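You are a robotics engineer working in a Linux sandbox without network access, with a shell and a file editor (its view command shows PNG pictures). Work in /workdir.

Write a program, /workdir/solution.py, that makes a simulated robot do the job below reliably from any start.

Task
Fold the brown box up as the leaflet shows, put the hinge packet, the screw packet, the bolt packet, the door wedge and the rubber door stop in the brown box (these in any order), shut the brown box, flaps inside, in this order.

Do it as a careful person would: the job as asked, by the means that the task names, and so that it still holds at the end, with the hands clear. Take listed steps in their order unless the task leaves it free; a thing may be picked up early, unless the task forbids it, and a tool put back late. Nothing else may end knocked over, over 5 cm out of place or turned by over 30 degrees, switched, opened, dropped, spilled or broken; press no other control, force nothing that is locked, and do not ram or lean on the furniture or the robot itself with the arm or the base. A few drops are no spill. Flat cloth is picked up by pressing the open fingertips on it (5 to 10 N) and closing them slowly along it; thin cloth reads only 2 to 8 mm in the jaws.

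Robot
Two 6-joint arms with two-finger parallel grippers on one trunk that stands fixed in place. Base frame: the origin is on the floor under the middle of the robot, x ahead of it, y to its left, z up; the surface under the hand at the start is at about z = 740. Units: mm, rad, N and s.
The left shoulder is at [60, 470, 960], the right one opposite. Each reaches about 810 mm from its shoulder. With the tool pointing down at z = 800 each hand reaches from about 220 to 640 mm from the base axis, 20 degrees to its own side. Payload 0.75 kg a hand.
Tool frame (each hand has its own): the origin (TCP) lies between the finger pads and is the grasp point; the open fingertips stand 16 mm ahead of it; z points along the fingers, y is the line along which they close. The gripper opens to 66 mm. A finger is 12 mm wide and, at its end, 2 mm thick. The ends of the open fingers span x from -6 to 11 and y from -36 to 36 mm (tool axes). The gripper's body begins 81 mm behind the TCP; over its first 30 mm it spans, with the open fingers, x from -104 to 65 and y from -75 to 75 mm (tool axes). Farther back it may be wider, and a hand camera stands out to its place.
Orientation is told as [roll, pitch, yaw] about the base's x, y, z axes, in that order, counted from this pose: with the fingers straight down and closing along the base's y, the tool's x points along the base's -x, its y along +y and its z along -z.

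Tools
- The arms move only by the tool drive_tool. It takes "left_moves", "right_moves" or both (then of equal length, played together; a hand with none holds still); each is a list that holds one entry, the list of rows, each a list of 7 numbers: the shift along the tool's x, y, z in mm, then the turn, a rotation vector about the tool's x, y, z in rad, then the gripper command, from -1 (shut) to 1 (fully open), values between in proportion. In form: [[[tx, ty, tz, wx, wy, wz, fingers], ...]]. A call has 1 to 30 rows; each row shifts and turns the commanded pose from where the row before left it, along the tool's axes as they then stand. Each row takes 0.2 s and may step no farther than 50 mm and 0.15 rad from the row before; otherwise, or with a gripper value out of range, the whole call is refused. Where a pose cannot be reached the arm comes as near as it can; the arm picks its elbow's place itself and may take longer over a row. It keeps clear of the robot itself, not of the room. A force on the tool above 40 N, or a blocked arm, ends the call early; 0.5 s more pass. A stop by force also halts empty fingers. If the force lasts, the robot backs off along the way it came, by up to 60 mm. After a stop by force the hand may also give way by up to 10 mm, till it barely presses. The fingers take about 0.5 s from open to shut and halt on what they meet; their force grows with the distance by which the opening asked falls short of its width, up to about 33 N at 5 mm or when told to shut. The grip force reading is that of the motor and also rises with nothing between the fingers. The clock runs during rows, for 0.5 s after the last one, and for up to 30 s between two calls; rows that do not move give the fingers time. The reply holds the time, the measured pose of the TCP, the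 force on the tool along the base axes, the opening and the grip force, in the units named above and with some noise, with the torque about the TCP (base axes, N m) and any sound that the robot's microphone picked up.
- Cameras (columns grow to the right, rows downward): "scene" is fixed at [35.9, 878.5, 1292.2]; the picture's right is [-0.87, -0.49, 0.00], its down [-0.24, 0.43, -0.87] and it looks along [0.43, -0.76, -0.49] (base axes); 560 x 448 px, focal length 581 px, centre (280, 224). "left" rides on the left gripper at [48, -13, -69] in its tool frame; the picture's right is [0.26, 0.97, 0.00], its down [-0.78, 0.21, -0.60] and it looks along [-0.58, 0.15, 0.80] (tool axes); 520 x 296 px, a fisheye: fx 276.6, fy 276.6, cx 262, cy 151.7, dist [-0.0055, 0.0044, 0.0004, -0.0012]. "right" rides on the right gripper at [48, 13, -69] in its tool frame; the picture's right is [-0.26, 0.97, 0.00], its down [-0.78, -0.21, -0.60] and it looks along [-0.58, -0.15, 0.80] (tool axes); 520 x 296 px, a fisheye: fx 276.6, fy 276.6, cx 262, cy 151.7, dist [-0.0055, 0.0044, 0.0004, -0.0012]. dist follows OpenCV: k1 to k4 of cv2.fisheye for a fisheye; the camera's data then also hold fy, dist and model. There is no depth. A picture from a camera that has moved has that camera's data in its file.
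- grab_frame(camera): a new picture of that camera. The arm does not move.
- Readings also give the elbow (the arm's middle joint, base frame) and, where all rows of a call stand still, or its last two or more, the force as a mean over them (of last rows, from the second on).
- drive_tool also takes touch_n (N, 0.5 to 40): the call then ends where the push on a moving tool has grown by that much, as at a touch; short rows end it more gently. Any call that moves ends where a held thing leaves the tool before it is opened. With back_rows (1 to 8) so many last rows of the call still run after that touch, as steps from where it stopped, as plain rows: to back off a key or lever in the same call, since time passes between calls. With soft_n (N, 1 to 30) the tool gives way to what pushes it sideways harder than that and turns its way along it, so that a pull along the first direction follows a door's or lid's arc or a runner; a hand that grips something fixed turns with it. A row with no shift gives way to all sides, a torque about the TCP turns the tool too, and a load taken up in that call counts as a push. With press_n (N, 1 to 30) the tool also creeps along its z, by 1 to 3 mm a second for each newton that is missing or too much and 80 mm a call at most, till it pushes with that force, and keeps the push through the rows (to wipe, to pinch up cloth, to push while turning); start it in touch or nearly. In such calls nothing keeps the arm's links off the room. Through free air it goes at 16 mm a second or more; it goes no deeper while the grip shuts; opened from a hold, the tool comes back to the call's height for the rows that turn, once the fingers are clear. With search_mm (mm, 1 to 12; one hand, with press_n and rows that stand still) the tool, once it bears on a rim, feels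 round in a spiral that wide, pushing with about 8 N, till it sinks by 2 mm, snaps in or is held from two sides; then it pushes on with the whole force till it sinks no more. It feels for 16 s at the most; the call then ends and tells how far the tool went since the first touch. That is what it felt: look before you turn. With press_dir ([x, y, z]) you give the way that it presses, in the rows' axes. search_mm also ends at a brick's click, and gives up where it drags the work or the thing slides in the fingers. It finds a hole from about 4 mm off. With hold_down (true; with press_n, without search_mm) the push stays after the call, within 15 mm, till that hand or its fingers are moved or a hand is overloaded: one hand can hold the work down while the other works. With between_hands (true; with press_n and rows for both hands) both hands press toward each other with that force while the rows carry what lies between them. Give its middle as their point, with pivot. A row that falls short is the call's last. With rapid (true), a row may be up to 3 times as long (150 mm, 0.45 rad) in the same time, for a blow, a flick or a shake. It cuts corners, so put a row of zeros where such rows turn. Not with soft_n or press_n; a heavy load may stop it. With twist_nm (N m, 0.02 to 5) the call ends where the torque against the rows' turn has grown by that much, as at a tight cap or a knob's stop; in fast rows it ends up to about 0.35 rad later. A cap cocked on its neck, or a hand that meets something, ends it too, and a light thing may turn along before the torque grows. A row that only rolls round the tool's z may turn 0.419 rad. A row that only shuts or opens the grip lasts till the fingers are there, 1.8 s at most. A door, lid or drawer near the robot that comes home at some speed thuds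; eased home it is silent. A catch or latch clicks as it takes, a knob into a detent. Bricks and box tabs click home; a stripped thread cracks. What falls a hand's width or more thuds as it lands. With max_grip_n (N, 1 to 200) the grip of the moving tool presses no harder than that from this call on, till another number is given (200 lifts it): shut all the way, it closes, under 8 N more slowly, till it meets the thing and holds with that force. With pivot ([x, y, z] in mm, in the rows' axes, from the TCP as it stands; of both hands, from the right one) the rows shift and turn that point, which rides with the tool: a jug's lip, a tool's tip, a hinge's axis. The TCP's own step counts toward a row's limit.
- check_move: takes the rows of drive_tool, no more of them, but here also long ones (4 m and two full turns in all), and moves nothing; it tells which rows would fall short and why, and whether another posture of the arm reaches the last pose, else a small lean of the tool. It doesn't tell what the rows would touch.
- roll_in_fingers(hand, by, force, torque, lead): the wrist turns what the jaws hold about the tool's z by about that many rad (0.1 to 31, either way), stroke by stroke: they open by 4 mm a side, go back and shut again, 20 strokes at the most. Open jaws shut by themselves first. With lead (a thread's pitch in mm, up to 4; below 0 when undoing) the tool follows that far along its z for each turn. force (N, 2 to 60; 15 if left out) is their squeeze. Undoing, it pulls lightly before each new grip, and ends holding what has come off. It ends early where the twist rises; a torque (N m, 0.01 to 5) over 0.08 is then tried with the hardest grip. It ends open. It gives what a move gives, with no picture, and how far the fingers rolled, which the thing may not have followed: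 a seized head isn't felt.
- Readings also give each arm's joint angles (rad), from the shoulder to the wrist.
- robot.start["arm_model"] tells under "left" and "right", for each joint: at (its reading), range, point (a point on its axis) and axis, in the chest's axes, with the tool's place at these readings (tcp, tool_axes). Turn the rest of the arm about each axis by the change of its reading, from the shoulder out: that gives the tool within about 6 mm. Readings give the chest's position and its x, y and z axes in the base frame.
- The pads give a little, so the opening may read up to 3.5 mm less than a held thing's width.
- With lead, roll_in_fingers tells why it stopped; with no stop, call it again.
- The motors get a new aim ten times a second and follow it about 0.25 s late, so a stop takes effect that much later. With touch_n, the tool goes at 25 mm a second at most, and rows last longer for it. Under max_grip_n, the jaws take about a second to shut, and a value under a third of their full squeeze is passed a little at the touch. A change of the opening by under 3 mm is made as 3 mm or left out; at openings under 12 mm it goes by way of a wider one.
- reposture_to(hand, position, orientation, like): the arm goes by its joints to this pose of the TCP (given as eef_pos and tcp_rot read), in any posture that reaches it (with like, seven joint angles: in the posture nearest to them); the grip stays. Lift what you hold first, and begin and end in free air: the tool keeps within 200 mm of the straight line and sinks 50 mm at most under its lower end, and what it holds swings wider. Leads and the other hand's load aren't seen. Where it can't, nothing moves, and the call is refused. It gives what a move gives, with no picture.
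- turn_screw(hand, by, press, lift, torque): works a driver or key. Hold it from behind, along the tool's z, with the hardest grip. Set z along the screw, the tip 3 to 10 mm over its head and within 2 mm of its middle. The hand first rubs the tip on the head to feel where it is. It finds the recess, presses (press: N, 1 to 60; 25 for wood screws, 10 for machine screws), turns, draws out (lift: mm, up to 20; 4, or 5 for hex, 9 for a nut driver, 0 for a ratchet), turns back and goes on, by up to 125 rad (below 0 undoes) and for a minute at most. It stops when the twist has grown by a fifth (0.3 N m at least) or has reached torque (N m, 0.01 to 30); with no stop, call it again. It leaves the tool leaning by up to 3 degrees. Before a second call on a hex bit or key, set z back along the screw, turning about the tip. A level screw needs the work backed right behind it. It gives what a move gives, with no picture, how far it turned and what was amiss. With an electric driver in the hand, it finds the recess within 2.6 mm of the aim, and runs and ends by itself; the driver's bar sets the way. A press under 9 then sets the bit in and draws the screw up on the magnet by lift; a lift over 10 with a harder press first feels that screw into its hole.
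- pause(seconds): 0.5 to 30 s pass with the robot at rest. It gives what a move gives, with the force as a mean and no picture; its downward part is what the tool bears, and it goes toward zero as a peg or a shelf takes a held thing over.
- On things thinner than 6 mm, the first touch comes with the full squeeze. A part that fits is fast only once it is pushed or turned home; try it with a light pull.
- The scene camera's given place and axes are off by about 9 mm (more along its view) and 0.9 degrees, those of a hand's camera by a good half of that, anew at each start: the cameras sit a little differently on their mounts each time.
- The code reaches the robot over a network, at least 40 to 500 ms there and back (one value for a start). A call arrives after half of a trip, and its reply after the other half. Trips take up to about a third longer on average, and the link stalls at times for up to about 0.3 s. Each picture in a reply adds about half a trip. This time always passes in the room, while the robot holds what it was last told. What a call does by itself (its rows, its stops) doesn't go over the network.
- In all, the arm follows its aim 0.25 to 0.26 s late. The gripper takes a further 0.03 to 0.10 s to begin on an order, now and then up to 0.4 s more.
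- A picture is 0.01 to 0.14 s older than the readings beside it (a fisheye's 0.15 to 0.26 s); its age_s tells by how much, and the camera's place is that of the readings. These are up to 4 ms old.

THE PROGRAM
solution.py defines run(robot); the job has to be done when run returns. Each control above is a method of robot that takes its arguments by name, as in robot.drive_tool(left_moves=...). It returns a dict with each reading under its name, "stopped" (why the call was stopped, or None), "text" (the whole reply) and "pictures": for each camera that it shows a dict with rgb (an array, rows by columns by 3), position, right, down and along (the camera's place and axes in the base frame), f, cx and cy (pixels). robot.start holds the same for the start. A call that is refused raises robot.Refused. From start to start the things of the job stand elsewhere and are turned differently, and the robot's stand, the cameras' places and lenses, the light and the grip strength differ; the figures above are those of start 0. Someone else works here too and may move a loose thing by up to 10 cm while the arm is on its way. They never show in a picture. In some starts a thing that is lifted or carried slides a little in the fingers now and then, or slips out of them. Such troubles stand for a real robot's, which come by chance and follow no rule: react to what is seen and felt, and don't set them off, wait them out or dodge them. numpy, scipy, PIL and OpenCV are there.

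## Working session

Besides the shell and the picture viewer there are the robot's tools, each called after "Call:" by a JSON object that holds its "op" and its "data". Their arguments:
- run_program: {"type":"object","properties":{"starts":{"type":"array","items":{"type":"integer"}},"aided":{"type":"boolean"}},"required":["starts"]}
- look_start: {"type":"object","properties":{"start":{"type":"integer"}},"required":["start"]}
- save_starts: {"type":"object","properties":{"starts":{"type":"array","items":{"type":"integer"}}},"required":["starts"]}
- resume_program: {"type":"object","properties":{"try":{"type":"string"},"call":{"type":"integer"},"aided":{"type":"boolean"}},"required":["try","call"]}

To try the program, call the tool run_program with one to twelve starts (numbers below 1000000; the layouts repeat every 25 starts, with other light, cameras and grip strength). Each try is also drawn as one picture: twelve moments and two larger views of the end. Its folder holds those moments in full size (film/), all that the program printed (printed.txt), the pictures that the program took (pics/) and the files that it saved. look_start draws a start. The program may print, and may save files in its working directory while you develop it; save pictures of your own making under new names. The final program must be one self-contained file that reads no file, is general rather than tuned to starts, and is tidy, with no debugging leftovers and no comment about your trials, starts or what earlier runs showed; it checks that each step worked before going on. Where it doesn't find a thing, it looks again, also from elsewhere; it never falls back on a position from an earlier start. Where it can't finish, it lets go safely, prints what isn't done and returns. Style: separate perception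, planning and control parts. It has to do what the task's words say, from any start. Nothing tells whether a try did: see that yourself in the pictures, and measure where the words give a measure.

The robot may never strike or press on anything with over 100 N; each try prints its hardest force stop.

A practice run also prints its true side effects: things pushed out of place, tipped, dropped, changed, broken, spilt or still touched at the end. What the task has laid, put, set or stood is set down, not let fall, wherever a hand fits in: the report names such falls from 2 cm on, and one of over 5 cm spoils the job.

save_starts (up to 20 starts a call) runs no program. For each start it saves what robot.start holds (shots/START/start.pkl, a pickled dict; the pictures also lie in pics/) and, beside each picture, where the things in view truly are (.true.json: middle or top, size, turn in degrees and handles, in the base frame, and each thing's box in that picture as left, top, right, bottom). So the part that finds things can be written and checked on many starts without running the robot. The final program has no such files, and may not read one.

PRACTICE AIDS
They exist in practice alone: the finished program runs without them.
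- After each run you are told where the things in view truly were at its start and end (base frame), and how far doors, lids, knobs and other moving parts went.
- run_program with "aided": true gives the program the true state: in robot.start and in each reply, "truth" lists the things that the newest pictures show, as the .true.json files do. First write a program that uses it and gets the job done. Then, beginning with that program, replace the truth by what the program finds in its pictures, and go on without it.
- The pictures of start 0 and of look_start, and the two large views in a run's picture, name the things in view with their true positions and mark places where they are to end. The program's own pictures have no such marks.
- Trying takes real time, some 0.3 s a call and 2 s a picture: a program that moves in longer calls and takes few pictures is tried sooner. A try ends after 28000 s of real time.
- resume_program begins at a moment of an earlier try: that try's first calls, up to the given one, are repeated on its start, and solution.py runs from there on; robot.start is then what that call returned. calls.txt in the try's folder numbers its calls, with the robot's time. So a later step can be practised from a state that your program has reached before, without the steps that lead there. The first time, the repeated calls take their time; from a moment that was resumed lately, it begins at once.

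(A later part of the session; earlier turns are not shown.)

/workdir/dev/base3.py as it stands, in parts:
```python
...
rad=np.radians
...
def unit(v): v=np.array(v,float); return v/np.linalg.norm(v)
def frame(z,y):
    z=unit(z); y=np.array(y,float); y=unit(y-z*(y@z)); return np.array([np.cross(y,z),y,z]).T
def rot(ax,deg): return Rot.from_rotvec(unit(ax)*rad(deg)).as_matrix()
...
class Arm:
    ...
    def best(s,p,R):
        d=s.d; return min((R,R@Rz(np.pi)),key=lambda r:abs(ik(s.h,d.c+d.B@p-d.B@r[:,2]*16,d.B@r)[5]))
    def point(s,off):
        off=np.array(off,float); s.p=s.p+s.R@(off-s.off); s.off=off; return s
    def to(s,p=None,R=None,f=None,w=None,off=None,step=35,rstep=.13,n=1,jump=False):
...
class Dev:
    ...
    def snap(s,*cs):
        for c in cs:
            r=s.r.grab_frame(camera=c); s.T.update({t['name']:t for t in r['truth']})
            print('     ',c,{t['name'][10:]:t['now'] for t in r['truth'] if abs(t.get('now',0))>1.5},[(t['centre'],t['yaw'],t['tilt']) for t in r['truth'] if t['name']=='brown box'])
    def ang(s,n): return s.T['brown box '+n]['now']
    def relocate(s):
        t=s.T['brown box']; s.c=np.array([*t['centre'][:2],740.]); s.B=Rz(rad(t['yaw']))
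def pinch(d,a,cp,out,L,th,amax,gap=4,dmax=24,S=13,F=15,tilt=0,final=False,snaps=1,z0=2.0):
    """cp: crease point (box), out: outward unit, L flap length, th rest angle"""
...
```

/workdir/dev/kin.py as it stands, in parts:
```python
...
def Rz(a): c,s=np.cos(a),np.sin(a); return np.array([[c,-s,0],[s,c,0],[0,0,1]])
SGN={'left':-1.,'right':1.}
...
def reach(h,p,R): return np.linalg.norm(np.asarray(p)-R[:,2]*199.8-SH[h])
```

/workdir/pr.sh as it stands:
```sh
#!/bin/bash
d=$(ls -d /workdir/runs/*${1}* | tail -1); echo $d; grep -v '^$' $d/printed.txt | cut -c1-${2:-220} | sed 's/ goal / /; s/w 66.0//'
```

```bash
cd /workdir; ./pr.sh
```

```text
/workdir/runs/014_start12
l t 4.1 [ 92.8 -30.    2. ] at [ 93.4 -33.2   1. ] F [ 2.7 -5.2  6.5]  0.1
l t 5.8 [ 92.8 -30.    2. ] at [ 93.2 -32.9   0.7] F [ 0.3 -2.2 23.5] w 65.8 0.1
l t 13.1 [ 92.8 -30.    2. ] at [ 93.2 -33.1   0.9] F [ 2.8 -1.6 23.7] w 61.0 13.7
l t 14.8 [ 92.8 -30.    2. ] at [ 92.8 -33.9   0.8] F [ 5.6 -7.5 24.4] w 60.0 10.3
      left {'right side': 17.3} [([431.0, 67.0, 741.0], -178.0, 0)]
      expect 16.692694797463364 61.546235886588896
l t 16.9 [ 92.8 -30.    2. ] at [ 92.7 -34.    0.8] F [ 7.5 -9.7 26.3] w 58.2 13.2
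      left {'right side': 31.9} [([431.0, 67.0, 741.0], -178.0, 0)]
      expect 30.687356466264905 60.4789924091892
l t 19.2 [ 92.8 -30.    2. ] at [ 92.7 -34.1  -2.1] F [ 4.6 -7.2 23. ] w 47.1 0.1
      left {'right side': 16.9} [([433.0, 66.0, 741.0], -178.0, 0)]
      expect 44.45186642670926 58.84993058733248
l t 21.8 [ 92.8 -30.   52. ] at [ 92.9 -29.2  51.6] F [-3.3  7.  -2.7]  0.1
      left {'right side': 16.9} [([438.0, 64.0, 742.0], -178.0, 0)]
l t 23.9 [ 91.1 -30.    2. ] at [ 95.4 -33.3   1.1] F [ 1.6 -4.3  4. ]  0.1
l t 25.5 [ 91.1 -30.    2. ] at [ 95.3 -33.    0.8] F [ 3.1 -3.4 23.3]  0.0
l t 32.2 [ 91.1 -30.    2. ] at [ 92.9 -33.2   0.7] F [ 4.2 -5.  24.2] w 56.6 10.9
l t 34.6 [ 91.1 -30.    2. ] at [ 93.  -34.3   0.1] F [  6.9 -10.3  25.9] w 53.8 13.7
      left {'right side': 40.2} [([437.0, 64.0, 741.0], -178.0, 0)]
      expect 39.00167949019611 59.37720726900003
l t 36.9 [ 91.1 -30.    2. ] at [ 93.8 -33.8  -0.5] F [  9.9 -11.7  28.6] w 49.0 10.5
      left {'right side': 58.4} [([438.0, 63.0, 741.0], -178.0, 0)]
      expect 57.894710940354564 56.206786509776336
l t 39.5 [ 91.1 -30.    2. ] at [ 95.9 -29.   -2.1] F [ 10.9 -11.6  25.9] w 41.9 5.8
      left {'right side': 66.2} [([447.0, 59.0, 741.0], -177.0, 0)]
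      expect 75.92844048829346 52.24046684228174
l t 42.3 [ 91.1 -30.   52. ] at [ 90.6 -28.9  52.1] F [-4.5  6.8 -2.3] w 65.8 0.0
      left {'right side': 32.6} [([452.0, 58.0, 741.0], -178.0, 0)]
l t 44.5 [ 85.9 -30.    2. ] at [ 85.9 -33.4   1.4] F [ 3.6 -5.1  6.9] w 65.5 0.1
l t 46.0 [ 85.9 -30.    2. ] at [ 86.1 -33.2   1. ] F [ 2.5 -2.5 22.9]  0.7
l t 47.9 [ 85.9 -30.    2. ] at [ 85.4 -33.5   1. ] F [ 1.9 -4.5 22.5] w 58.0 11.3
l t 49.6 [ 85.9 -30.    2. ] at [ 83.  -34.3   0. ] F [ 3.3 -7.1 22. ] w 48.8 4.6
      left {'right side': 60.3} [([451.0, 58.0, 741.0], -178.0, 0)]
      expect 49.18702156093117 58.09709539295243
l t 51.4 [ 85.9 -30.    2. ] at [ 82.  -34.9  -1. ] F [ 5.1 -7.7 23.6] w 43.0 0.1
      left {'right side': 77.2} [([451.0, 58.0, 741.0], -178.0, 0)]
      expect 62.59529384115646 54.68669657544614
l t 53.1 [ 85.9 -30.    2. ] at [ 81.9 -35.3  -2.1] F [ 6.3 -8.9 24.4] w 38.4 0.0
      left {'right side': 91.2} [([451.0, 58.0, 741.0], -178.0, 0)]
      expect 75.50561168360582 50.72310372396793
l t 55.6 [103.5 -30.    2. ] at [ 98.1 -34.4   3.2] F [ 4.3 -4.6  0.8] w 8.5 1.0 ('stopped in row 8 (left hand)', 'the force on the tool passed its limit at 40 N (the readings are from after the stop); the commanded pose
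STOP stopped in row 8 (left hand): the force on the tool passed its limit at 40 N (the readings are from after the stop); the commanded pose is now the mea
      left {'right side': 108.2} [([460.0, 56.0, 741.0], -179.0, 0)]
l t 58.1 [ 98.1 -34.4   3.2] at [ 98.1 -32.8   3.6] F [-2.4  4.4  4.6] w 2.3 13.9
      left {'right side': 89.4} [([459.0, 57.0, 741.0], -178.0, 0)]
l t 65.3 [103.5 -30.    6. ] at [102.9 -30.9   5.6] F [-0.7  0.8 -3.3] w 30.4 0.1
      left {'right side': 60.9} [([461.0, 56.0, 742.0], -178.0, 0)]
l t 66.7 [103.5 -30.   70. ] at [101.8 -28.5  68.2] F [-1.8  1.2 -3.5]  0.1
      left {'right side': 60.9} [([461.0, 56.0, 742.0], -178.0, 0)]
      left {'right side': 60.9} [([461.0, 56.0, 742.0], -178.0, 0)]
      scene {'right side': 60.9} [([461.0, 56.0, 742.0], -178.0, 0)]
```

```bash
cd /workdir; cat > dev/e10.py <<'E'
def run(robot):
    d=Dev(robot,(431.3,67.2),-177.77); a=d.L; b=d.R
    pinch(d,a,[106.55,-30,0],[1,0,0],48.2,0,24,snaps=1); d.relocate()
    a.to([130,-50,120]).run()
    Rr=frame(d.B.T@[.3,.45,-1],d.B.T@[-1,.6,0])
    b.to([20,65,60],Rr,w=0).to([20,65,20]).to([20,65,7],step=4).to(f=[0,0,-15]).run()
    R=a.best([150,-40,20],frame([-.1,0.25,-1],[1,0,0])); sg=np.sign(R[0,1])
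    def P(th):
        t=rad(th); u=np.array([np.cos(t),0,np.sin(t)]); n=np.array([np.sin(t),0,-np.cos(t)]); H=np.array([106.55,-40,1.4])
        if th<90: e=H+48.2*u+1.4*n; s=min(9,e[2]-2); return e+[-.1*s,0,-s]
        return H+39*u+(1.4+2*np.sin(t-np.pi/2))*n
    a.point([0,33*sg,16]).to([165,-40,80],R).to([162,-40,3],step=10).run()
    cur=10
    for pk in (40,60,90,110,130,150,170):
        for th in np.arange(cur,pk+1,5): a.to(P(th),step=8)
        a.to(n=3).run('left'); print('    mean',d.B.T@d.o['left_mean force'],d.B.T@d.o['right_mean force'])
        if d.o['stopped']: break
        cur=max(5,int(pk*.5-20)//5*5)
        for th in np.arange(pk,cur-1,-5): a.to(P(th),step=8)
        a.to(P(cur)+[6,0,0]).to(n=3).run('left'); print('    mean',d.B.T@d.o['left_mean force'],d.B.T@d.o['right_mean force'])
    a.to([150,-40,100]).run('left','scene')
    print('\n'*2000)
E
cat dev/kin.py dev/base3.py dev/e10.py > solution.py
```

```text
(no output)
```

Call:
{"op": "run_program", "data": {"starts": [12], "aided": true}}

```text
start 12: the program ran to its end; ended at 100 s after 41 calls; force stops 0; side effects: kit box is still touched; picture: runs/015_start12/film.png
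truly, at the start (base frame, mm): brown box middle [431.0, 67.0, 741.0], turned -178.0 degrees; hinge packet middle [657.0, 339.0, 749.0], turned -101.0 degrees; brown box inside top [431.0, 65.0, 743.0], turned -178.0 degrees; screw packet middle [329.0, 320.0, 750.0], turned 136.0 degrees; bolt packet middle [414.0, 432.0, 749.0], turned 146.0 degrees; door wedge middle [525.0, -393.0, 750.0], turned -71.0 degrees; rubber door stop middle [370.0, -334.0, 750.0], turned -156.0 degrees; brown box right back ear middle [305.0, -43.0, 741.0], turned to 0.0 degrees (shut 90.0, open 0.0); brown box right lid wing middle [319.0, -147.0, 741.0], turned to 0.0 degrees (shut 90.0, open 0.0); brown box back wall middle [436.0, -38.0, 741.0], turned to -0.0 degrees (shut 90.0, open 0.0); brown box wall top middle [426.0, 200.0, 741.0], turned to -0.0 degrees (shut 90.0, open 0.0); brown box front wall middle [427.0, 173.0, 741.0], turned to -0.0 degrees (shut 90.0, open 0.0); brown box inner wall middle [425.0, 227.0, 741.0], turned to -0.0 degrees (shut 90.0, open 0.0); brown box lid middle [439.0, -139.0, 741.0], turned to 0.0 degrees (shut 90.0, open 0.0); brown box right front ear middle [297.0, 169.0, 741.0], turned to -0.0 degrees (shut 90.0, open 0.0); brown box right side middle [301.0, 62.0, 741.0], turned to 0.0 degrees (shut 90.0, open 0.0)
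truly, at the end (base frame, mm): brown box middle [434.0, 67.0, 741.0], turned -178.0 degrees; hinge packet middle [657.0, 339.0, 749.0], turned -101.0 degrees; brown box inside top [435.0, 66.0, 743.0], turned -178.0 degrees; screw packet middle [329.0, 320.0, 750.0], turned 136.0 degrees; bolt packet middle [414.0, 432.0, 749.0], turned 146.0 degrees; door wedge middle [525.0, -393.0, 750.0], turned -71.0 degrees; rubber door stop middle [370.0, -334.0, 750.0], turned -156.0 degrees; brown box back wall middle [438.0, -38.0, 741.0], turned to 0.2 degrees (shut 90.0, open 0.0); brown box right back ear middle [309.0, -43.0, 747.0], turned to 0.1 degrees (shut 90.0, open 0.0); brown box right side middle [305.0, 62.0, 747.0], turned to 12.7 degrees (shut 90.0, open 0.0); brown box right front ear middle [301.0, 170.0, 747.0], turned to 0.0 degrees (shut 90.0, open 0.0); brown box lid middle [442.0, -139.0, 742.0], turned to -0.2 degrees (shut 90.0, open 0.0); brown box left back ear middle [569.0, -33.0, 742.0], turned to 0.2 degrees (shut 90.0, open 0.0); brown box right lid wing middle [322.0, -146.0, 742.0], turned to 0.0 degrees (shut 90.0, open 0.0); brown box left side middle [565.0, 72.0, 742.0], turned to 0.1 degrees (shut 90.0, open 0.0); brown box front wall middle [430.0, 173.0, 742.0], turned to 0.0 degrees (shut 90.0, open 0.0)
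truly, parts that move: brown box right back ear turns from 90 (shut) to 0 (open) degrees: 0 at the start, 0 to 0.1 on the way, 0.1 at the end; brown box right lid wing turns from 90 (shut) to 0 (open) degrees: 0 at the start, 0 to 0 on the way, 0 at the end; brown box back wall turns from 90 (shut) to 0 (open) degrees: -0 at the start, -0 to 0.2 on the way, 0.2 at the end; brown box wall top turns from 90 (shut) to 0 (open) degrees: -0 at the start, -0 to -0 on the way, -0 at the end; brown box front wall turns from 90 (shut) to 0 (open) degrees: -0 at the start, -0 to 0.1 on the way, 0 at the end; brown box inner wall turns from 90 (shut) to 0 (open) degrees: -0 at the start, -0 to -0 on the way, -0 at the end; brown box lid turns from 90 (shut) to 0 (open) degrees: 0 at the start, -0.2 to 0 on the way, -0.2 at the end; brown box right front ear turns from 90 (shut) to 0 (open) degrees: -0 at the start, -0 to -0 on the way, 0 at the end
de': 12.8} [([434.0, 67.0, 741.0], -178.0, 0)]
    mean [ 4.9 -4.3  2.8] [ 1.4  1.6 26.6]
l t 97.9 [133.3 -40.   35.5] at [132.4 -41.7  36.2] F [-4.9  4.4 -3.3] w 66.0 0.1
      left {'right side': 12.7} [([434.0, 67.0, 741.0], -178.0, 0)]
    mean [-4.2  4.6 -3. ] [ 1.7  1.6 26.4]
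l t 99.2 [150. -40. 100.] at [148.7 -42.1  98.8] F [-0.4 -0.7 -3.6] w 66.0 0.1
      left {'right side': 12.7} [([434.0, 67.0, 741.0], -178.0, 0)]
      scene {'right side': 12.7} [([434.0, 67.0, 741.0], -178.0, 0)]
```

```bash
cd /workdir; ./pr.sh
```

```text
/workdir/runs/015_start12
l t 4.1 [ 92.8 -30.    2. ] at [ 93.4 -33.2   1. ] F [ 2.7 -5.2  6.5]  0.1
l t 5.8 [ 92.8 -30.    2. ] at [ 93.2 -32.9   0.7] F [ 0.3 -2.2 23.5] w 65.8 0.1
l t 13.1 [ 92.8 -30.    2. ] at [ 93.3 -33.1   0.9] F [ 2.8 -1.6 23.7] w 61.0 13.7
l t 16.3 [ 92.8 -30.    2. ] at [ 92.7 -34.4   0.5] F [  7.3 -10.1  26.1] w 57.7 11.2
      left {'right side': 34.1} [([431.0, 67.0, 741.0], -178.0, 0)]
      expect 33.210136482598216 60.2222169395021
l t 18.9 [ 92.8 -30.   52. ] at [ 92.5 -32.4  49.1] F [ 0.9  0.7 -3.8]  0.1
      left {'right side': 13.0} [([433.0, 66.0, 742.0], -178.0, 0)]
l t 20.5 [130. -50. 120.] at [128.2 -50.5 119.2] F [-3.7  4.9 -1.2]  0.1
r t 25.2 [20. 65.  7.] at [20.9 64.6  8.9] F [ 0.2  2.1 26.3] w 0.0 21.7
l t 28.1 [162. -40.   3.] at [159.3 -41.5   4.1] F [1.3 0.9 1.4]  0.0
l t 31.0 [143.5 -40.   22.3] at [140.8 -39.9  23.9] F [-0.8  2.8 -3.6]  0.0
      left {'right side': 14.1} [([434.0, 67.0, 741.0], -178.0, 0)]
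    mean [-0.3  1.5 -3.7] [ 2.   2.3 27.8]
l t 34.4 [160.5 -40.    2. ] at [159.4 -40.5   2.7] F [-2.   3.  -1.3]  0.0
      left {'right side': 10.0} [([434.0, 67.0, 741.0], -178.0, 0)]
    mean [-3.   2.3 -0.9] [ 2.1  2.5 27.8]
l t 38.4 [131.  -40.   33.4] at [130.1 -41.1  34.4] F [ 1.4  0.9 -4.1]  0.1
      left {'right side': 13.1} [([434.0, 67.0, 741.0], -178.0, 0)]
    mean [ 0.6  0.3 -4. ] [ 2.1  2.5 27.7]
l t 42.4 [159.6 -40.    2. ] at [159.2 -41.7   3.2] F [-2.5  3.  -0.9]  0.1
      left {'right side': 9.8} [([434.0, 67.0, 741.0], -178.0, 0)]
    mean [-2.8  3.  -0.9] [ 2.3  2.2 27.5]
l t 47.5 [108.  -40.   40.4] at [107.1 -40.7  41.6] F [ 3.1 -3.7  2.7]  0.0
      left {'right side': 13.0} [([434.0, 67.0, 741.0], -178.0, 0)]
    mean [ 3.5 -4.2  1.4] [ 2.   2.3 27.6]
l t 52.1 [155.9 -40.   11.5] at [153.9 -40.6  11.7] F [-2.5  2.4 -0.9]  0.0
      left {'right side': 12.7} [([434.0, 67.0, 741.0], -178.0, 0)]
    mean [-2.5  2.  -0.6] [ 2.   2.2 27.4]
l t 57.3 [ 95.2 -40.   38.8] at [ 95.3 -41.4  40.1] F [ 4.6 -4.1  1.8]  0.1
      left {'right side': 12.8} [([434.0, 67.0, 741.0], -178.0, 0)]
    mean [ 4.2 -4.   1.8] [ 2.1  2.  27.3]
l t 62.4 [151.9 -40.   18.9] at [150.3 -41.4  22. ] F [-2.   2.5 -0.1]  0.0
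      left {'right side': 12.8} [([434.0, 67.0, 741.0], -178.0, 0)]
    mean [-2.   1.5 -0.3] [ 2.   2.2 27.1]
l t 68.0 [ 83.5 -40.   33. ] at [ 83.4 -41.   34.1] F [ 5.1 -4.   1.6]  0.1
      left {'right side': 12.8} [([434.0, 67.0, 741.0], -178.0, 0)]
    mean [ 4.6 -4.   1.7] [ 1.8  2.  27.1]
l t 73.4 [146.7 -40.   25.5] at [145.6 -40.6  26.3] F [-3.3  3.4 -3.5]  0.1
      left {'right side': 12.8} [([434.0, 67.0, 741.0], -178.0, 0)]
    mean [-3.8  4.  -3.4] [ 1.7  1.7 27.1]
l t 79.5 [ 74.3 -40.   23.6] at [ 71.6 -39.9  25.3] F [ 2.4 -1.7  1.6]  0.1
      left {'right side': 12.8} [([434.0, 67.0, 741.0], -178.0, 0)]
    mean [ 3.3 -2.9  1.9] [ 1.6  1.6 27.3]
l t 85.3 [140.4 -40.   31.1] at [141.3 -39.9  32. ] F [-4.   5.9 -3.3]  0.0
      left {'right side': 12.8} [([434.0, 67.0, 741.0], -178.0, 0)]
    mean [-3.4  5.3 -3.2] [ 1.4  1.6 27.2]
l t 91.7 [ 68.7 -40.   11.5] at [ 70.1 -40.2  14.4] F [ 4.5 -4.2  2.7]  0.0
      left {'right side': 12.8} [([434.0, 67.0, 741.0], -178.0, 0)]
    mean [ 4.9 -4.3  2.8] [ 1.4  1.6 26.6]
l t 97.9 [133.3 -40.   35.5] at [132.4 -41.7  36.2] F [-4.9  4.4 -3.3]  0.1
      left {'right side': 12.7} [([434.0, 67.0, 741.0], -178.0, 0)]
    mean [-4.2  4.6 -3. ] [ 1.7  1.6 26.4]
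l t 99.2 [150. -40. 100.] at [148.7 -42.1  98.8] F [-0.4 -0.7 -3.6]  0.1
      left {'right side': 12.7} [([434.0, 67.0, 741.0], -178.0, 0)]
      scene {'right side': 12.7} [([434.0, 67.0, 741.0], -178.0, 0)]
```

```bash
cd /workdir; cat > dev/e10.py <<'E'
def run(robot):
    d=Dev(robot,(431.3,67.2),-177.77); a=d.L; b=d.R
    pinch(d,a,[106.55,-30,0],[1,0,0],48.2,0,24,snaps=1); d.relocate()
    a.to([130,-50,120]).run()
    Rr=frame(d.B.T@[.3,.45,-1],d.B.T@[-1,.6,0])
    b.to([20,65,60],Rr,w=0).to([20,65,20]).to([20,65,7],step=4).to(f=[0,0,-15]).run()
    R=a.best([150,-40,20],frame([-.1,0.25,-1],[1,0,0])); sg=np.sign(R[0,1])
    def P(th):
        t=rad(th); u=np.array([np.cos(t),0,np.sin(t)]); n=np.array([np.sin(t),0,-np.cos(t)]); H=np.array([106.55,-40,1.4])
        if th<90: e=H+48.2*u+1.4*n; s=min(11,e[2]-1); return e+[-.1*s,0,-s]
        return H+37*u+(1.4+2*np.sin(t-np.pi/2))*n
    def F(th): t=rad(th); return -np.array([np.cos(t),0,np.sin(t)])*np.interp(th,[0,30,60],[9,7,0])+np.array([-np.sin(t),0,np.cos(t)])*np.interp(th,[10,30,170],[0,2,5])
    a.point([0,33*sg,16]).to([165,-40,80],R).to([162,-40,3],step=10).to(P(13),step=4).to(f=F(13)).run('left')
    cur=15
    for pk in (60,90,110,130,150,170):
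        for th in np.arange(cur,pk+1,5): a.to(P(th),f=F(th),step=8)
        a.to(n=3).run('left'); print('    mean',d.B.T@d.o['left_mean force'],d.B.T@d.o['right_mean force'])
        if d.o['stopped'] or d.ang('right side')<40: break
        cur=max(5,int((d.ang('right side')-12)*.6-5)//5*5)
        for th in np.arange(pk,cur-1,-5): a.to(P(th),f=[0,0,0],step=8)
        a.to(P(cur)+[8,0,0]).to(n=3).run('left'); print('    mean',d.B.T@d.o['left_mean force'],d.B.T@d.o['right_mean force'])
        a.to(P(cur),f=F(cur))
    a.to([150,-40,100]).run('left','scene')
    print('\n'*2000)
E
cat dev/kin.py dev/base3.py dev/e10.py > solution.py
```

```text
(no output)
```

Call:
{"op": "run_program", "data": {"starts": [12], "aided": true}}

```text
start 12: the program ran to its end; ended at 92 s after 38 calls; force stops 0; side effects: kit box is still touched; picture: runs/016_start12/film.png
truly, at the start (base frame, mm): brown box middle [431.0, 67.0, 741.0], turned -178.0 degrees; hinge packet middle [657.0, 339.0, 749.0], turned -101.0 degrees; brown box inside top [431.0, 65.0, 743.0], turned -178.0 degrees; screw packet middle [329.0, 320.0, 750.0], turned 136.0 degrees; bolt packet middle [414.0, 432.0, 749.0], turned 146.0 degrees; door wedge middle [525.0, -393.0, 750.0], turned -71.0 degrees; rubber door stop middle [370.0, -334.0, 750.0], turned -156.0 degrees; brown box right back ear middle [305.0, -43.0, 741.0], turned to 0.0 degrees (shut 90.0, open 0.0); brown box right lid wing middle [319.0, -147.0, 741.0], turned to 0.0 degrees (shut 90.0, open 0.0); brown box back wall middle [436.0, -38.0, 741.0], turned to -0.0 degrees (shut 90.0, open 0.0); brown box wall top middle [426.0, 200.0, 741.0], turned to -0.0 degrees (shut 90.0, open 0.0); brown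 box front wall middle [427.0, 173.0, 741.0], turned to -0.0 degrees (shut 90.0, open 0.0); brown box inner wall middle [425.0, 227.0, 741.0], turned to -0.0 degrees (shut 90.0, open 0.0); brown box lid middle [439.0, -139.0, 741.0], turned to 0.0 degrees (shut 90.0, open 0.0); brown box right front ear middle [297.0, 169.0, 741.0], turned to -0.0 degrees (shut 90.0, open 0.0); brown box right side middle [301.0, 62.0, 741.0], turned to 0.0 degrees (shut 90.0, open 0.0)
truly, at the end (base frame, mm): brown box middle [438.0, 67.0, 741.0], turned -179.0 degrees; hinge packet middle [657.0, 339.0, 749.0], turned -101.0 degrees; brown box inside top [438.0, 65.0, 743.0], turned -179.0 degrees; screw packet middle [329.0, 320.0, 750.0], turned 136.0 degrees; bolt packet middle [414.0, 432.0, 749.0], turned 146.0 degrees; door wedge middle [525.0, -393.0, 750.0], turned -71.0 degrees; rubber door stop middle [370.0, -334.0, 750.0], turned -156.0 degrees; brown box back wall middle [440.0, -39.0, 742.0], turned to 0.3 degrees (shut 90.0, open 0.0); brown box right back ear middle [318.0, -36.0, 765.0], turned to -34.4 degrees (shut 90.0, open 0.0); brown box right side middle [331.0, 64.0, 766.0], turned to 87.9 degrees (shut 90.0, open 0.0); brown box right front ear middle [312.0, 166.0, 765.0], turned to -34.4 degrees (shut 90.0, open 0.0); brown box lid middle [443.0, -140.0, 742.0], turned to -0.3 degrees (shut 90.0, open 0.0); brown box left back ear middle [571.0, -36.0, 742.0], turned to 1.3 degrees (shut 90.0, open 0.0); brown box right lid wing middle [322.0, -145.0, 742.0], turned to 0.0 degrees (shut 90.0, open 0.0); brown box left side middle [569.0, 69.0, 742.0], turned to 0.1 degrees (shut 90.0, open 0.0); brown box front wall middle [436.0, 172.0, 742.0],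 turned to -0.0 degrees (shut 90.0, open 0.0)
truly, parts that move: brown box right back ear turns from 90 (shut) to 0 (open) degrees: 0 at the start, -64.7 to 0 on the way, -34.4 at the end; brown box right lid wing turns from 90 (shut) to 0 (open) degrees: 0 at the start, 0 to 0 on the way, 0 at the end; brown box back wall turns from 90 (shut) to 0 (open) degrees: -0 at the start, -0 to 1.8 on the way, 0.3 at the end; brown box wall top turns from 90 (shut) to 0 (open) degrees: -0 at the start, -0 to -0 on the way, -0 at the end; brown box front wall turns from 90 (shut) to 0 (open) degrees: -0 at the start, -0 to -0 on the way, -0 at the end; brown box inner wall turns from 90 (shut) to 0 (open) degrees: -0 at the start, -0 to -0 on the way, -0 at the end; brown box lid turns from 90 (shut) to 0 (open) degrees: 0 at the start, -0.3 to 0 on the way, -0.3 at the end; brown box right front ear turns from 90 (shut) to 0 (open) degrees: -0 at the start, -64.7 to -0 on the way, -34.4 at the end
8 -2.8] w 66.0 0.0
      left {'right side': 87.9, 'right front ear': -34.4, 'right back ear': -34.4} [([438.0, 67.0, 741.0], -179.0, 0)]
    mean [-4.2  5.2 -3.1] [ 1.3  1.9 26.7]
l t 90.9 [150. -40. 100.] at [140.4 -40.4 102.4] F [-3.8  4.6 -1.8] w 66.0 0.0
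      left {'right back ear': -34.4, 'right side': 87.9, 'right front ear': -34.4} [([438.0, 67.0, 741.0], -179.0, 0)]
      scene {'right back ear': -34.4, 'right side': 87.9, 'right front ear': -34.4} [([438.0, 67.0, 741.0], -179.0, 0)]
```

```bash
cd /workdir; ./pr.sh
```

```text
/workdir/runs/016_start12
l t 4.1 [ 92.8 -30.    2. ] at [ 93.2 -34.1   1. ] F [ 2.9 -5.3  7.4] w 65.8 0.1
l t 5.7 [ 92.8 -30.    2. ] at [ 93.2 -33.5   1. ] F [ 0.7 -2.1 27.4] w 65.8 0.0
l t 12.4 [ 92.8 -30.    2. ] at [ 92.8 -33.8   0.9] F [ 3.1 -3.4 23.3] w 61.0 13.7
l t 15.6 [ 92.8 -30.    2. ] at [ 92.2 -35.1   0.5] F [  7.8 -11.3  27. ] w 57.7 10.9
      left {'right side': 34.8} [([432.0, 67.0, 741.0], -178.0, 0)]
      expect 33.210136482598216 60.2222169395021
l t 18.2 [ 92.8 -30.   52. ] at [ 92.1 -32.6  49.1] F [ 0.9  0.7 -3.8]  0.1
      left {'right side': 13.2} [([433.0, 66.0, 741.0], -178.0, 0)]
l t 19.8 [130. -50. 120.] at [128.2 -50.6 118.8] F [-3.8  4.8 -1.2]  0.1
r t 24.5 [20. 65.  7.] at [20.8 65.   8.9] F [ 5.2  5.2 25.3] w 0.0 22.6
l t 28.7 [152.8 -40.    1. ] at [150.2 -41.6   1.7] F [11.9 -5.5  5. ]  0.3
      left {'right side': 10.5} [([436.0, 67.0, 741.0], -178.0, 0)]
l t 32.3 [130.8 -40.   31.4] at [134.5 -42.8  29.3] F [ 6.2 -2.8 -5.2]  0.1
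      left {'right side': 48.8} [([437.0, 66.0, 741.0], -178.0, 0)]
    mean [ 6.  -2.9 -5.6] [ 2.9  3.8 26.4]
l t 36.1 [160.4 -40.    1.5] at [158.3 -39.7   2.1] F [-2.4  2.5 -1.4]  0.1
      left {'right side': 18.2} [([437.0, 66.0, 741.0], -179.0, 0)]
    mean [-2.5  2.3 -1.1] [ 3.6  3.7 27.6]
l t 41.6 [108.  -40.   38.4] at [106.5 -41.9  39.4] F [ 8.2 -6.6 -0.6]  0.0
      left {'back wall': 1.8, 'right side': 84.9, 'left back ear': 1.6} [([438.0, 66.0, 744.0], -179.0, 2)]
    mean [ 8.4 -5.7 -0.1] [ 2.1  2.4 26.2]
l t 45.9 [153.7 -40.   16.9] at [152.5 -41.3  17.7] F [-3.5  3.4 -2.1]  0.1
      left {'right side': 43.5} [([438.0, 66.0, 741.0], -179.0, 0)]
    mean [-3.1  3.2 -1.7] [ 2.3  2.7 27. ]
l t 51.1 [ 95.9 -40.   36.9] at [ 91.1 -40.3  39.8] F [ 7.9 -3.8  4.1]  0.1
      left {'right side': 106.6} [([438.0, 67.0, 741.0], -179.0, 0)]
    mean [ 7.2 -4.7  4.5] [ 1.7  2.3 26. ]
l t 55.6 [145.5 -40.   26.4] at [143.6 -41.   26.6] F [-4.5  5.1 -3.4]  0.0
      left {'right side': 55.7} [([438.0, 67.0, 741.0], -179.0, 0)]
    mean [-3.9  4.6 -3.5] [ 1.8  2.8 27.3]
l t 60.9 [ 84.8 -40.   31.5] at [ 79.9 -40.3  34.4] F [ 5.  -1.3  5.1]  0.2
      left {'right side': 124.3} [([438.0, 67.0, 741.0], -179.0, 0)]
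    mean [ 5.5 -2.9  5.1] [ 1.6  2.  26.4]
l t 65.9 [138.8 -40.   31.4] at [136.  -41.3  33.2] F [-4.5  5.4 -3.7]  0.0
      left {'right side': 66.8} [([438.0, 67.0, 741.0], -179.0, 0)]
    mean [-3.9  4.5 -3.5] [ 2.2  2.4 27. ]
l t 71.6 [ 76.1 -40.   22.6] at [ 71.2 -40.4  26.1] F [ 6.4 -4.8 10.8]  0.1
      left {'right side': 141.9, 'right back ear': -15.0, 'right front ear': -15.1} [([438.0, 67.0, 741.0], -179.0, 0)]
    mean [ 6.9 -5.8 12.4] [ 0.6  1.2 25.6]
l t 77.2 [131.3 -40.   35.2] at [129.4 -40.2  36.1] F [-3.5  4.6 -2.9]  0.1
      left {'right side': 78.3, 'right front ear': -2.8, 'right back ear': -2.7} [([438.0, 67.0, 741.0], -179.0, 0)]
    mean [-4.2  4.6 -3.3] [ 1.8  1.6 27. ]
l t 83.2 [ 70.7 -40.   11.1] at [ 66.8 -40.8  18. ] F [ 6.3 -6.7 17.9]  0.0
      left {'right side': 157.6, 'right front ear': -64.7, 'right back ear': -64.7} [([438.0, 67.0, 741.0], -179.0, 0)]
    mean [  8.9 -10.1  22.9] [ 0.7  0.2 25.1]
l t 89.1 [123.2 -40.   37.6] at [121.7 -39.7  38.9] F [-3.4  4.8 -2.8]  0.0
      left {'right side': 87.9, 'right front ear': -34.4, 'right back ear': -34.4} [([438.0, 67.0, 741.0], -179.0, 0)]
    mean [-4.2  5.2 -3.1] [ 1.3  1.9 26.7]
l t 90.9 [150. -40. 100.] at [140.4 -40.4 102.4] F [-3.8  4.6 -1.8]  0.0
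      left {'right back ear': -34.4, 'right side': 87.9, 'right front ear': -34.4} [([438.0, 67.0, 741.0], -179.0, 0)]
      scene {'right back ear': -34.4, 'right side': 87.9, 'right front ear': -34.4} [([438.0, 67.0, 741.0], -179.0, 0)]
```

```bash
cd /workdir; cat > dev/prim.py <<'E'
UP=np.array([0,0,1.])
def jaw(L,d,th,al):
    t,a=rad(th),rad(al)
    if th<=90+al: return L*np.cos(t-a)+1.4*np.sin(t-a)+d*np.cos(a)-1.4*np.sin(a)
    return (1.4+d*np.sin(t)+1.4*np.cos(t))/np.sin(t-a)
def plan(L,th0,peak,amax=38,slide=50):
    d=min(L+6,61-L*np.cos(rad(th0))-1.4*np.sin(rad(th0))); stick=[]; go=[]
    top=22 if th0<7 else amax
    for al in np.arange(0,top+.1,top/8):
        th=al+np.degrees(np.arcsin(min(1,(L*np.sin(rad(th0))+d*np.sin(rad(al)))/L))); stick.append((al,th,jaw(L,d,th,al)))
        if th-al>=slide: break
    else: return d,stick,go
    end=peak if d>L-4 else min(peak,136)
    for t in np.linspace(th,end,int((end-th)/8)+2)[1:]:
        al=max(al,min(35,t-65)) if t<140 else np.interp(t,[140,178],[35,7]); go.append((al,t,jaw(L,d,t,al)))
    return d,stick,go
def tilt_for(a,p,ax,lim=575):
    d=a.d
    for t in sorted(range(-40,41,4),key=abs):
        if all(reach(a.h,d.c+d.B@q,d.B@frame(-UP+np.tan(rad(t))*ax,np.cross(UP,ax)))<lim for q in p): return t
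    raise ValueError('reach')
def crease(d,a,cp,out,L,th0,peak,F=15,z0=2.0,dbg=False):
    out=np.array(out,float); cp=np.array(cp,float); ax=np.cross(out,UP)
    dd,stick,go=plan(L,th0,peak); I=cp-out*dd+UP*z0
    tilt=tilt_for(a,[I+out*33+UP*16,I+out*33+UP*86,I-out*80+UP*0][:2],ax)
    R=a.best(cp,frame(-UP+np.tan(rad(tilt))*ax,out)); sg=np.sign(R[:,1]@out); sx=np.sign(R[:,0]@-UP) if abs(tilt)>1 else 0
    T=lambda al:rot(ax,al)@R
    O=lambda w:[5*sx,-(w/2+1)*sg,16]
    I=I-out; sn=(a.h,) if dbg else ()
    print('crease',cp,'th0',th0,'d',round(dd,1),'tilt',tilt,'stick',np.array(stick[-1]),'go',np.array(go[-1:]))
    a.point(O(a.w)).to(I+UP*70,T(-2),w=66,off=O(66),f=[0,0,0]).to(I+UP*12).to(I,f=[0,0,-2],step=4).to(f=[0,0,-F]).run()
    S=12 if th0<7 else 9
    a.to(w=stick[0][2]-10,jump=True,off=O(stick[0][2]),n=1).run(max_grip_n=S)
    for al,th,w in stick[1:]: a.to(R=T(al),off=O(w),w=w-8,rstep=.06)
    if a.rows: a.run(*sn)
    for al,th,w in go: a.to(R=T(al),off=O(w),w=max(0,w-2),rstep=.06,n=2)
    if go: a.to(n=2).run(*sn,max_grip_n=18)
    al,th,w=(go or stick)[-1]
    for al,th,w in go[::-2]:
        if th<0.63*(go[-1][1]-17.5)+20: break
        a.to(R=T(al),off=O(w),w=w,f=[0,0,-8],rstep=.1)
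    a.to(R=T(max(al-14,0)),off=O(66),w=66,f=[0,0,-3],n=3).to(I+UP*5,f=[0,0,0]).to(I+UP*60,T(5)).run(a.h)
def fold(d,a,name,cp,out,L,peak,dbg=False):
    for k in range(6):
        th=d.ang(name) if 'brown box '+name in d.T else 0
        if th>0.63*(peak-17.5)-6: break
        crease(d,a,cp,out,L,th,peak,dbg=dbg); d.relocate()
def slide(d,c,yaw,F=9):
    A=((d.L,np.array([0,-50,2.5])),(d.R,np.array([0,170,2.5]))); Rs={}
    for a,p in A:
        s=np.sign(p[1]); Rs[a]=a.best(p,frame([0,-s*.25,-1],[1,0,0])); a.point([0,0,16]).to(p+UP*80,Rs[a],w=66).to(p+UP*14).to(p+UP*1.5,step=4).to(f=[0,0,-F])
    d.run()
    c1=np.array([*c,740.]); dy=(rad(yaw)-np.arctan2(d.B[1,0],d.B[0,0])+np.pi)%(2*np.pi)-np.pi; n=int(max(np.linalg.norm(c1-d.c),abs(dy)*200)/10)+1; dc=(c1-d.c)/n
    for k in range(n):
        old={a:a.p for a,p in A}; d.c=d.c+dc; d.B=Rz(dy/n)@d.B
        for a,p in A: a.to(p+UP*1.5,Rs[a],f=d.B.T@(unit(d.c+d.B@(p+UP*1.5)-old[a])*F*.4)-UP*F)
    for a,p in A: a.to(f=[0,0,-F]).to(f=[0,0,0]).to(p+UP*8).to(p+UP*120)
    d.run('left'); d.relocate()
def park(a):
    s=-SGN[a.h]; d=a.d; a.point([0,0,16]).to(d.B.T@(np.array([330,s*330,900])-d.c),d.B.T@a.R if False else a.best(d.B.T@(np.array([330,s*330,900])-d.c),d.B.T@frame([0,0,-1],[1,0,0])),f=[0,0,0])
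E
cat > dev/e11.py <<'E'
def run(robot):
    d=Dev(robot,(431.3,67.2),-177.77); a=d.L; b=d.R
    slide(d,(380,70),180); park(b); d.run()
    fold(d,a,'right side',[106.55,-40,0],[1,0,0],48.2,136,dbg=True)
    fold(d,a,'left side',[-106.55,-40,0],[-1,0,0],48.2,136,dbg=True)
    d.snap('scene')
    print('\n'*2000)
E
cat dev/kin.py dev/base3.py dev/prim.py dev/e11.py > solution.py; python3 -c "
exec(open('solution.py').read())
for L,t,p in ((48.2,0,136),(48.2,13,136),(48.2,30,136),(48.2,36,136),(40.3,0,175),(40.3,13,175),(40.3,33,175),(40.3,72,175)):
    d,s,g=plan(L,t,p); print(L,t,round(d,1),np.array(s[-1]),np.array(g[::3]+g[-1:]).round().tolist())
"
```

```text
48.2 0 12.8 [22.  27.7 59.4] []
48.2 13 13.7 [38.  61.6 54.7] []
48.2 30 18.6 [38.  85.5 47.4] []
48.2 36 21.2 [28.5 81.4 48.1] [[28.0, 89.0, 43.0], [35.0, 113.0, 28.0], [35.0, 136.0, 15.0], [35.0, 136.0, 15.0]]
40.3 0 20.7 [22.  33.1 58.5] []
40.3 13 21.4 [38.  71.5 50.4] []
40.3 33 26.4 [23.8 77.7 48.5] [[24.0, 85.0, 44.0], [35.0, 107.0, 35.0], [35.0, 129.0, 21.0], [35.0, 136.0, 19.0]]
40.3 72 46.3 [ 0.  72.  60.1] [[15.0, 80.0, 63.0], [35.0, 104.0, 53.0], [35.0, 127.0, 37.0], [27.0, 151.0, 27.0], [9.0, 175.0, 16.0], [9.0, 175.0, 16.0]]
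```

Call:
{"op": "run_program", "data": {"starts": [12], "aided": true}}

```text
start 12: the program ran to its end; ended at 122 s after 77 calls; force stops 0; side effects: none; picture: runs/017_start12/film.png
truly, at the start (base frame, mm): brown box middle [431.0, 67.0, 741.0], turned -178.0 degrees; hinge packet middle [657.0, 339.0, 749.0], turned -101.0 degrees; brown box inside top [431.0, 65.0, 743.0], turned -178.0 degrees; screw packet middle [329.0, 320.0, 750.0], turned 136.0 degrees; bolt packet middle [414.0, 432.0, 749.0], turned 146.0 degrees; door wedge middle [525.0, -393.0, 750.0], turned -71.0 degrees; rubber door stop middle [370.0, -334.0, 750.0], turned -156.0 degrees; brown box right back ear middle [305.0, -43.0, 741.0], turned to 0.0 degrees (shut 90.0, open 0.0); brown box right lid wing middle [319.0, -147.0, 741.0], turned to 0.0 degrees (shut 90.0, open 0.0); brown box back wall middle [436.0, -38.0, 741.0], turned to -0.0 degrees (shut 90.0, open 0.0); brown box wall top middle [426.0, 200.0, 741.0], turned to -0.0 degrees (shut 90.0, open 0.0); brown box front wall middle [427.0, 173.0, 741.0], turned to -0.0 degrees (shut 90.0, open 0.0); brown box inner wall middle [425.0, 227.0, 741.0], turned to -0.0 degrees (shut 90.0, open 0.0); brown box lid middle [439.0, -139.0, 741.0], turned to 0.0 degrees (shut 90.0, open 0.0); brown box right front ear middle [297.0, 169.0, 741.0], turned to -0.0 degrees (shut 90.0, open 0.0); brown box right side middle [301.0, 62.0, 741.0], turned to 0.0 degrees (shut 90.0, open 0.0)
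truly, at the end (base frame, mm): brown box middle [400.0, 44.0, 741.0], turned -175.0 degrees; hinge packet middle [657.0, 339.0, 749.0], turned -101.0 degrees; brown box inside top [401.0, 42.0, 743.0], turned -175.0 degrees; screw packet middle [329.0, 320.0, 750.0], turned 136.0 degrees; bolt packet middle [414.0, 432.0, 749.0], turned 146.0 degrees; door wedge middle [525.0, -393.0, 750.0], turned -71.0 degrees; rubber door stop middle [370.0, -334.0, 750.0], turned -156.0 degrees; brown box left side middle [531.0, 55.0, 742.0], turned to 1.8 degrees (shut 90.0, open 0.0); brown box left front ear middle [522.0, 162.0, 742.0], turned to 0.2 degrees (shut 90.0, open 0.0); brown box left back ear middle [539.0, -50.0, 742.0], turned to 0.4 degrees (shut 90.0, open 0.0); brown box front wall middle [392.0, 150.0, 742.0], turned to 0.0 degrees (shut 90.0, open 0.0); brown box wall top middle [390.0, 177.0, 742.0], turned to -0.0 degrees (shut 90.0, open 0.0); box leaflet middle [723.0, -10.0, 873.0], turned -84.0 degrees; brown box lid flap middle [425.0, -257.0, 742.0], turned to 0.2 degrees (shut 90.0, open 0.0); brown box inner wall middle [387.0, 204.0, 742.0], turned to -0.0 degrees (shut 90.0, open 0.0); brown box back wall middle [409.0, -61.0, 741.0], turned to 0.0 degrees (shut 90.0, open 0.0)
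truly, parts that move: brown box right back ear turns from 90 (shut) to 0 (open) degrees: 0 at the start, 0 to 0.3 on the way, 0.3 at the end; brown box right lid wing turns from 90 (shut) to 0 (open) degrees: 0 at the start, 0 to 0.4 on the way, 0.4 at the end; brown box back wall turns from 90 (shut) to 0 (open) degrees: -0 at the start, -0 to 0.1 on the way, 0 at the end; brown box wall top turns from 90 (shut) to 0 (open) degrees: -0 at the start, -0 to -0 on the way, -0 at the end; brown box front wall turns from 90 (shut) to 0 (open) degrees: -0 at the start, -0 to 0.2 on the way, 0 at the end; brown box inner wall turns from 90 (shut) to 0 (open) degrees: -0 at the start, -0 to -0 on the way, -0 at the end; brown box lid turns from 90 (shut) to 0 (open) degrees: 0 at the start, 0 to 0 on the way, 0 at the end; brown box right front ear turns from 90 (shut) to 0 (open) degrees: -0 at the start, -0 to 0.2 on the way, 0.2 at the end
 [-93.5 -35.7   1.8] F [-0.9  1.7 14.4] w 64.9 0.1
l t 116.2 [-92.8 -40.    2. ] at [-95.6 -35.7   1.6] F [-2.2  0.9  9.3] w 55.4 9.5
l t 118.8 [-92.8 -40.    2. ] at [-90.1 -39.6   0.9] F [-7.1  6.5  6.2] w 51.5 0.1
      left {'left side': 1.8} [([403.0, 45.0, 741.0], -176.0, 0)]
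l t 121.0 [-92.8 -40.   62. ] at [-98.3 -34.9  75.1] F [-0.5  0.  -2.7] w 65.8 0.0
      left {'left side': 1.8} [([400.0, 44.0, 741.0], -175.0, 0)]
      scene {'left side': 1.8} [([400.0, 44.0, 741.0], -175.0, 0)]
```

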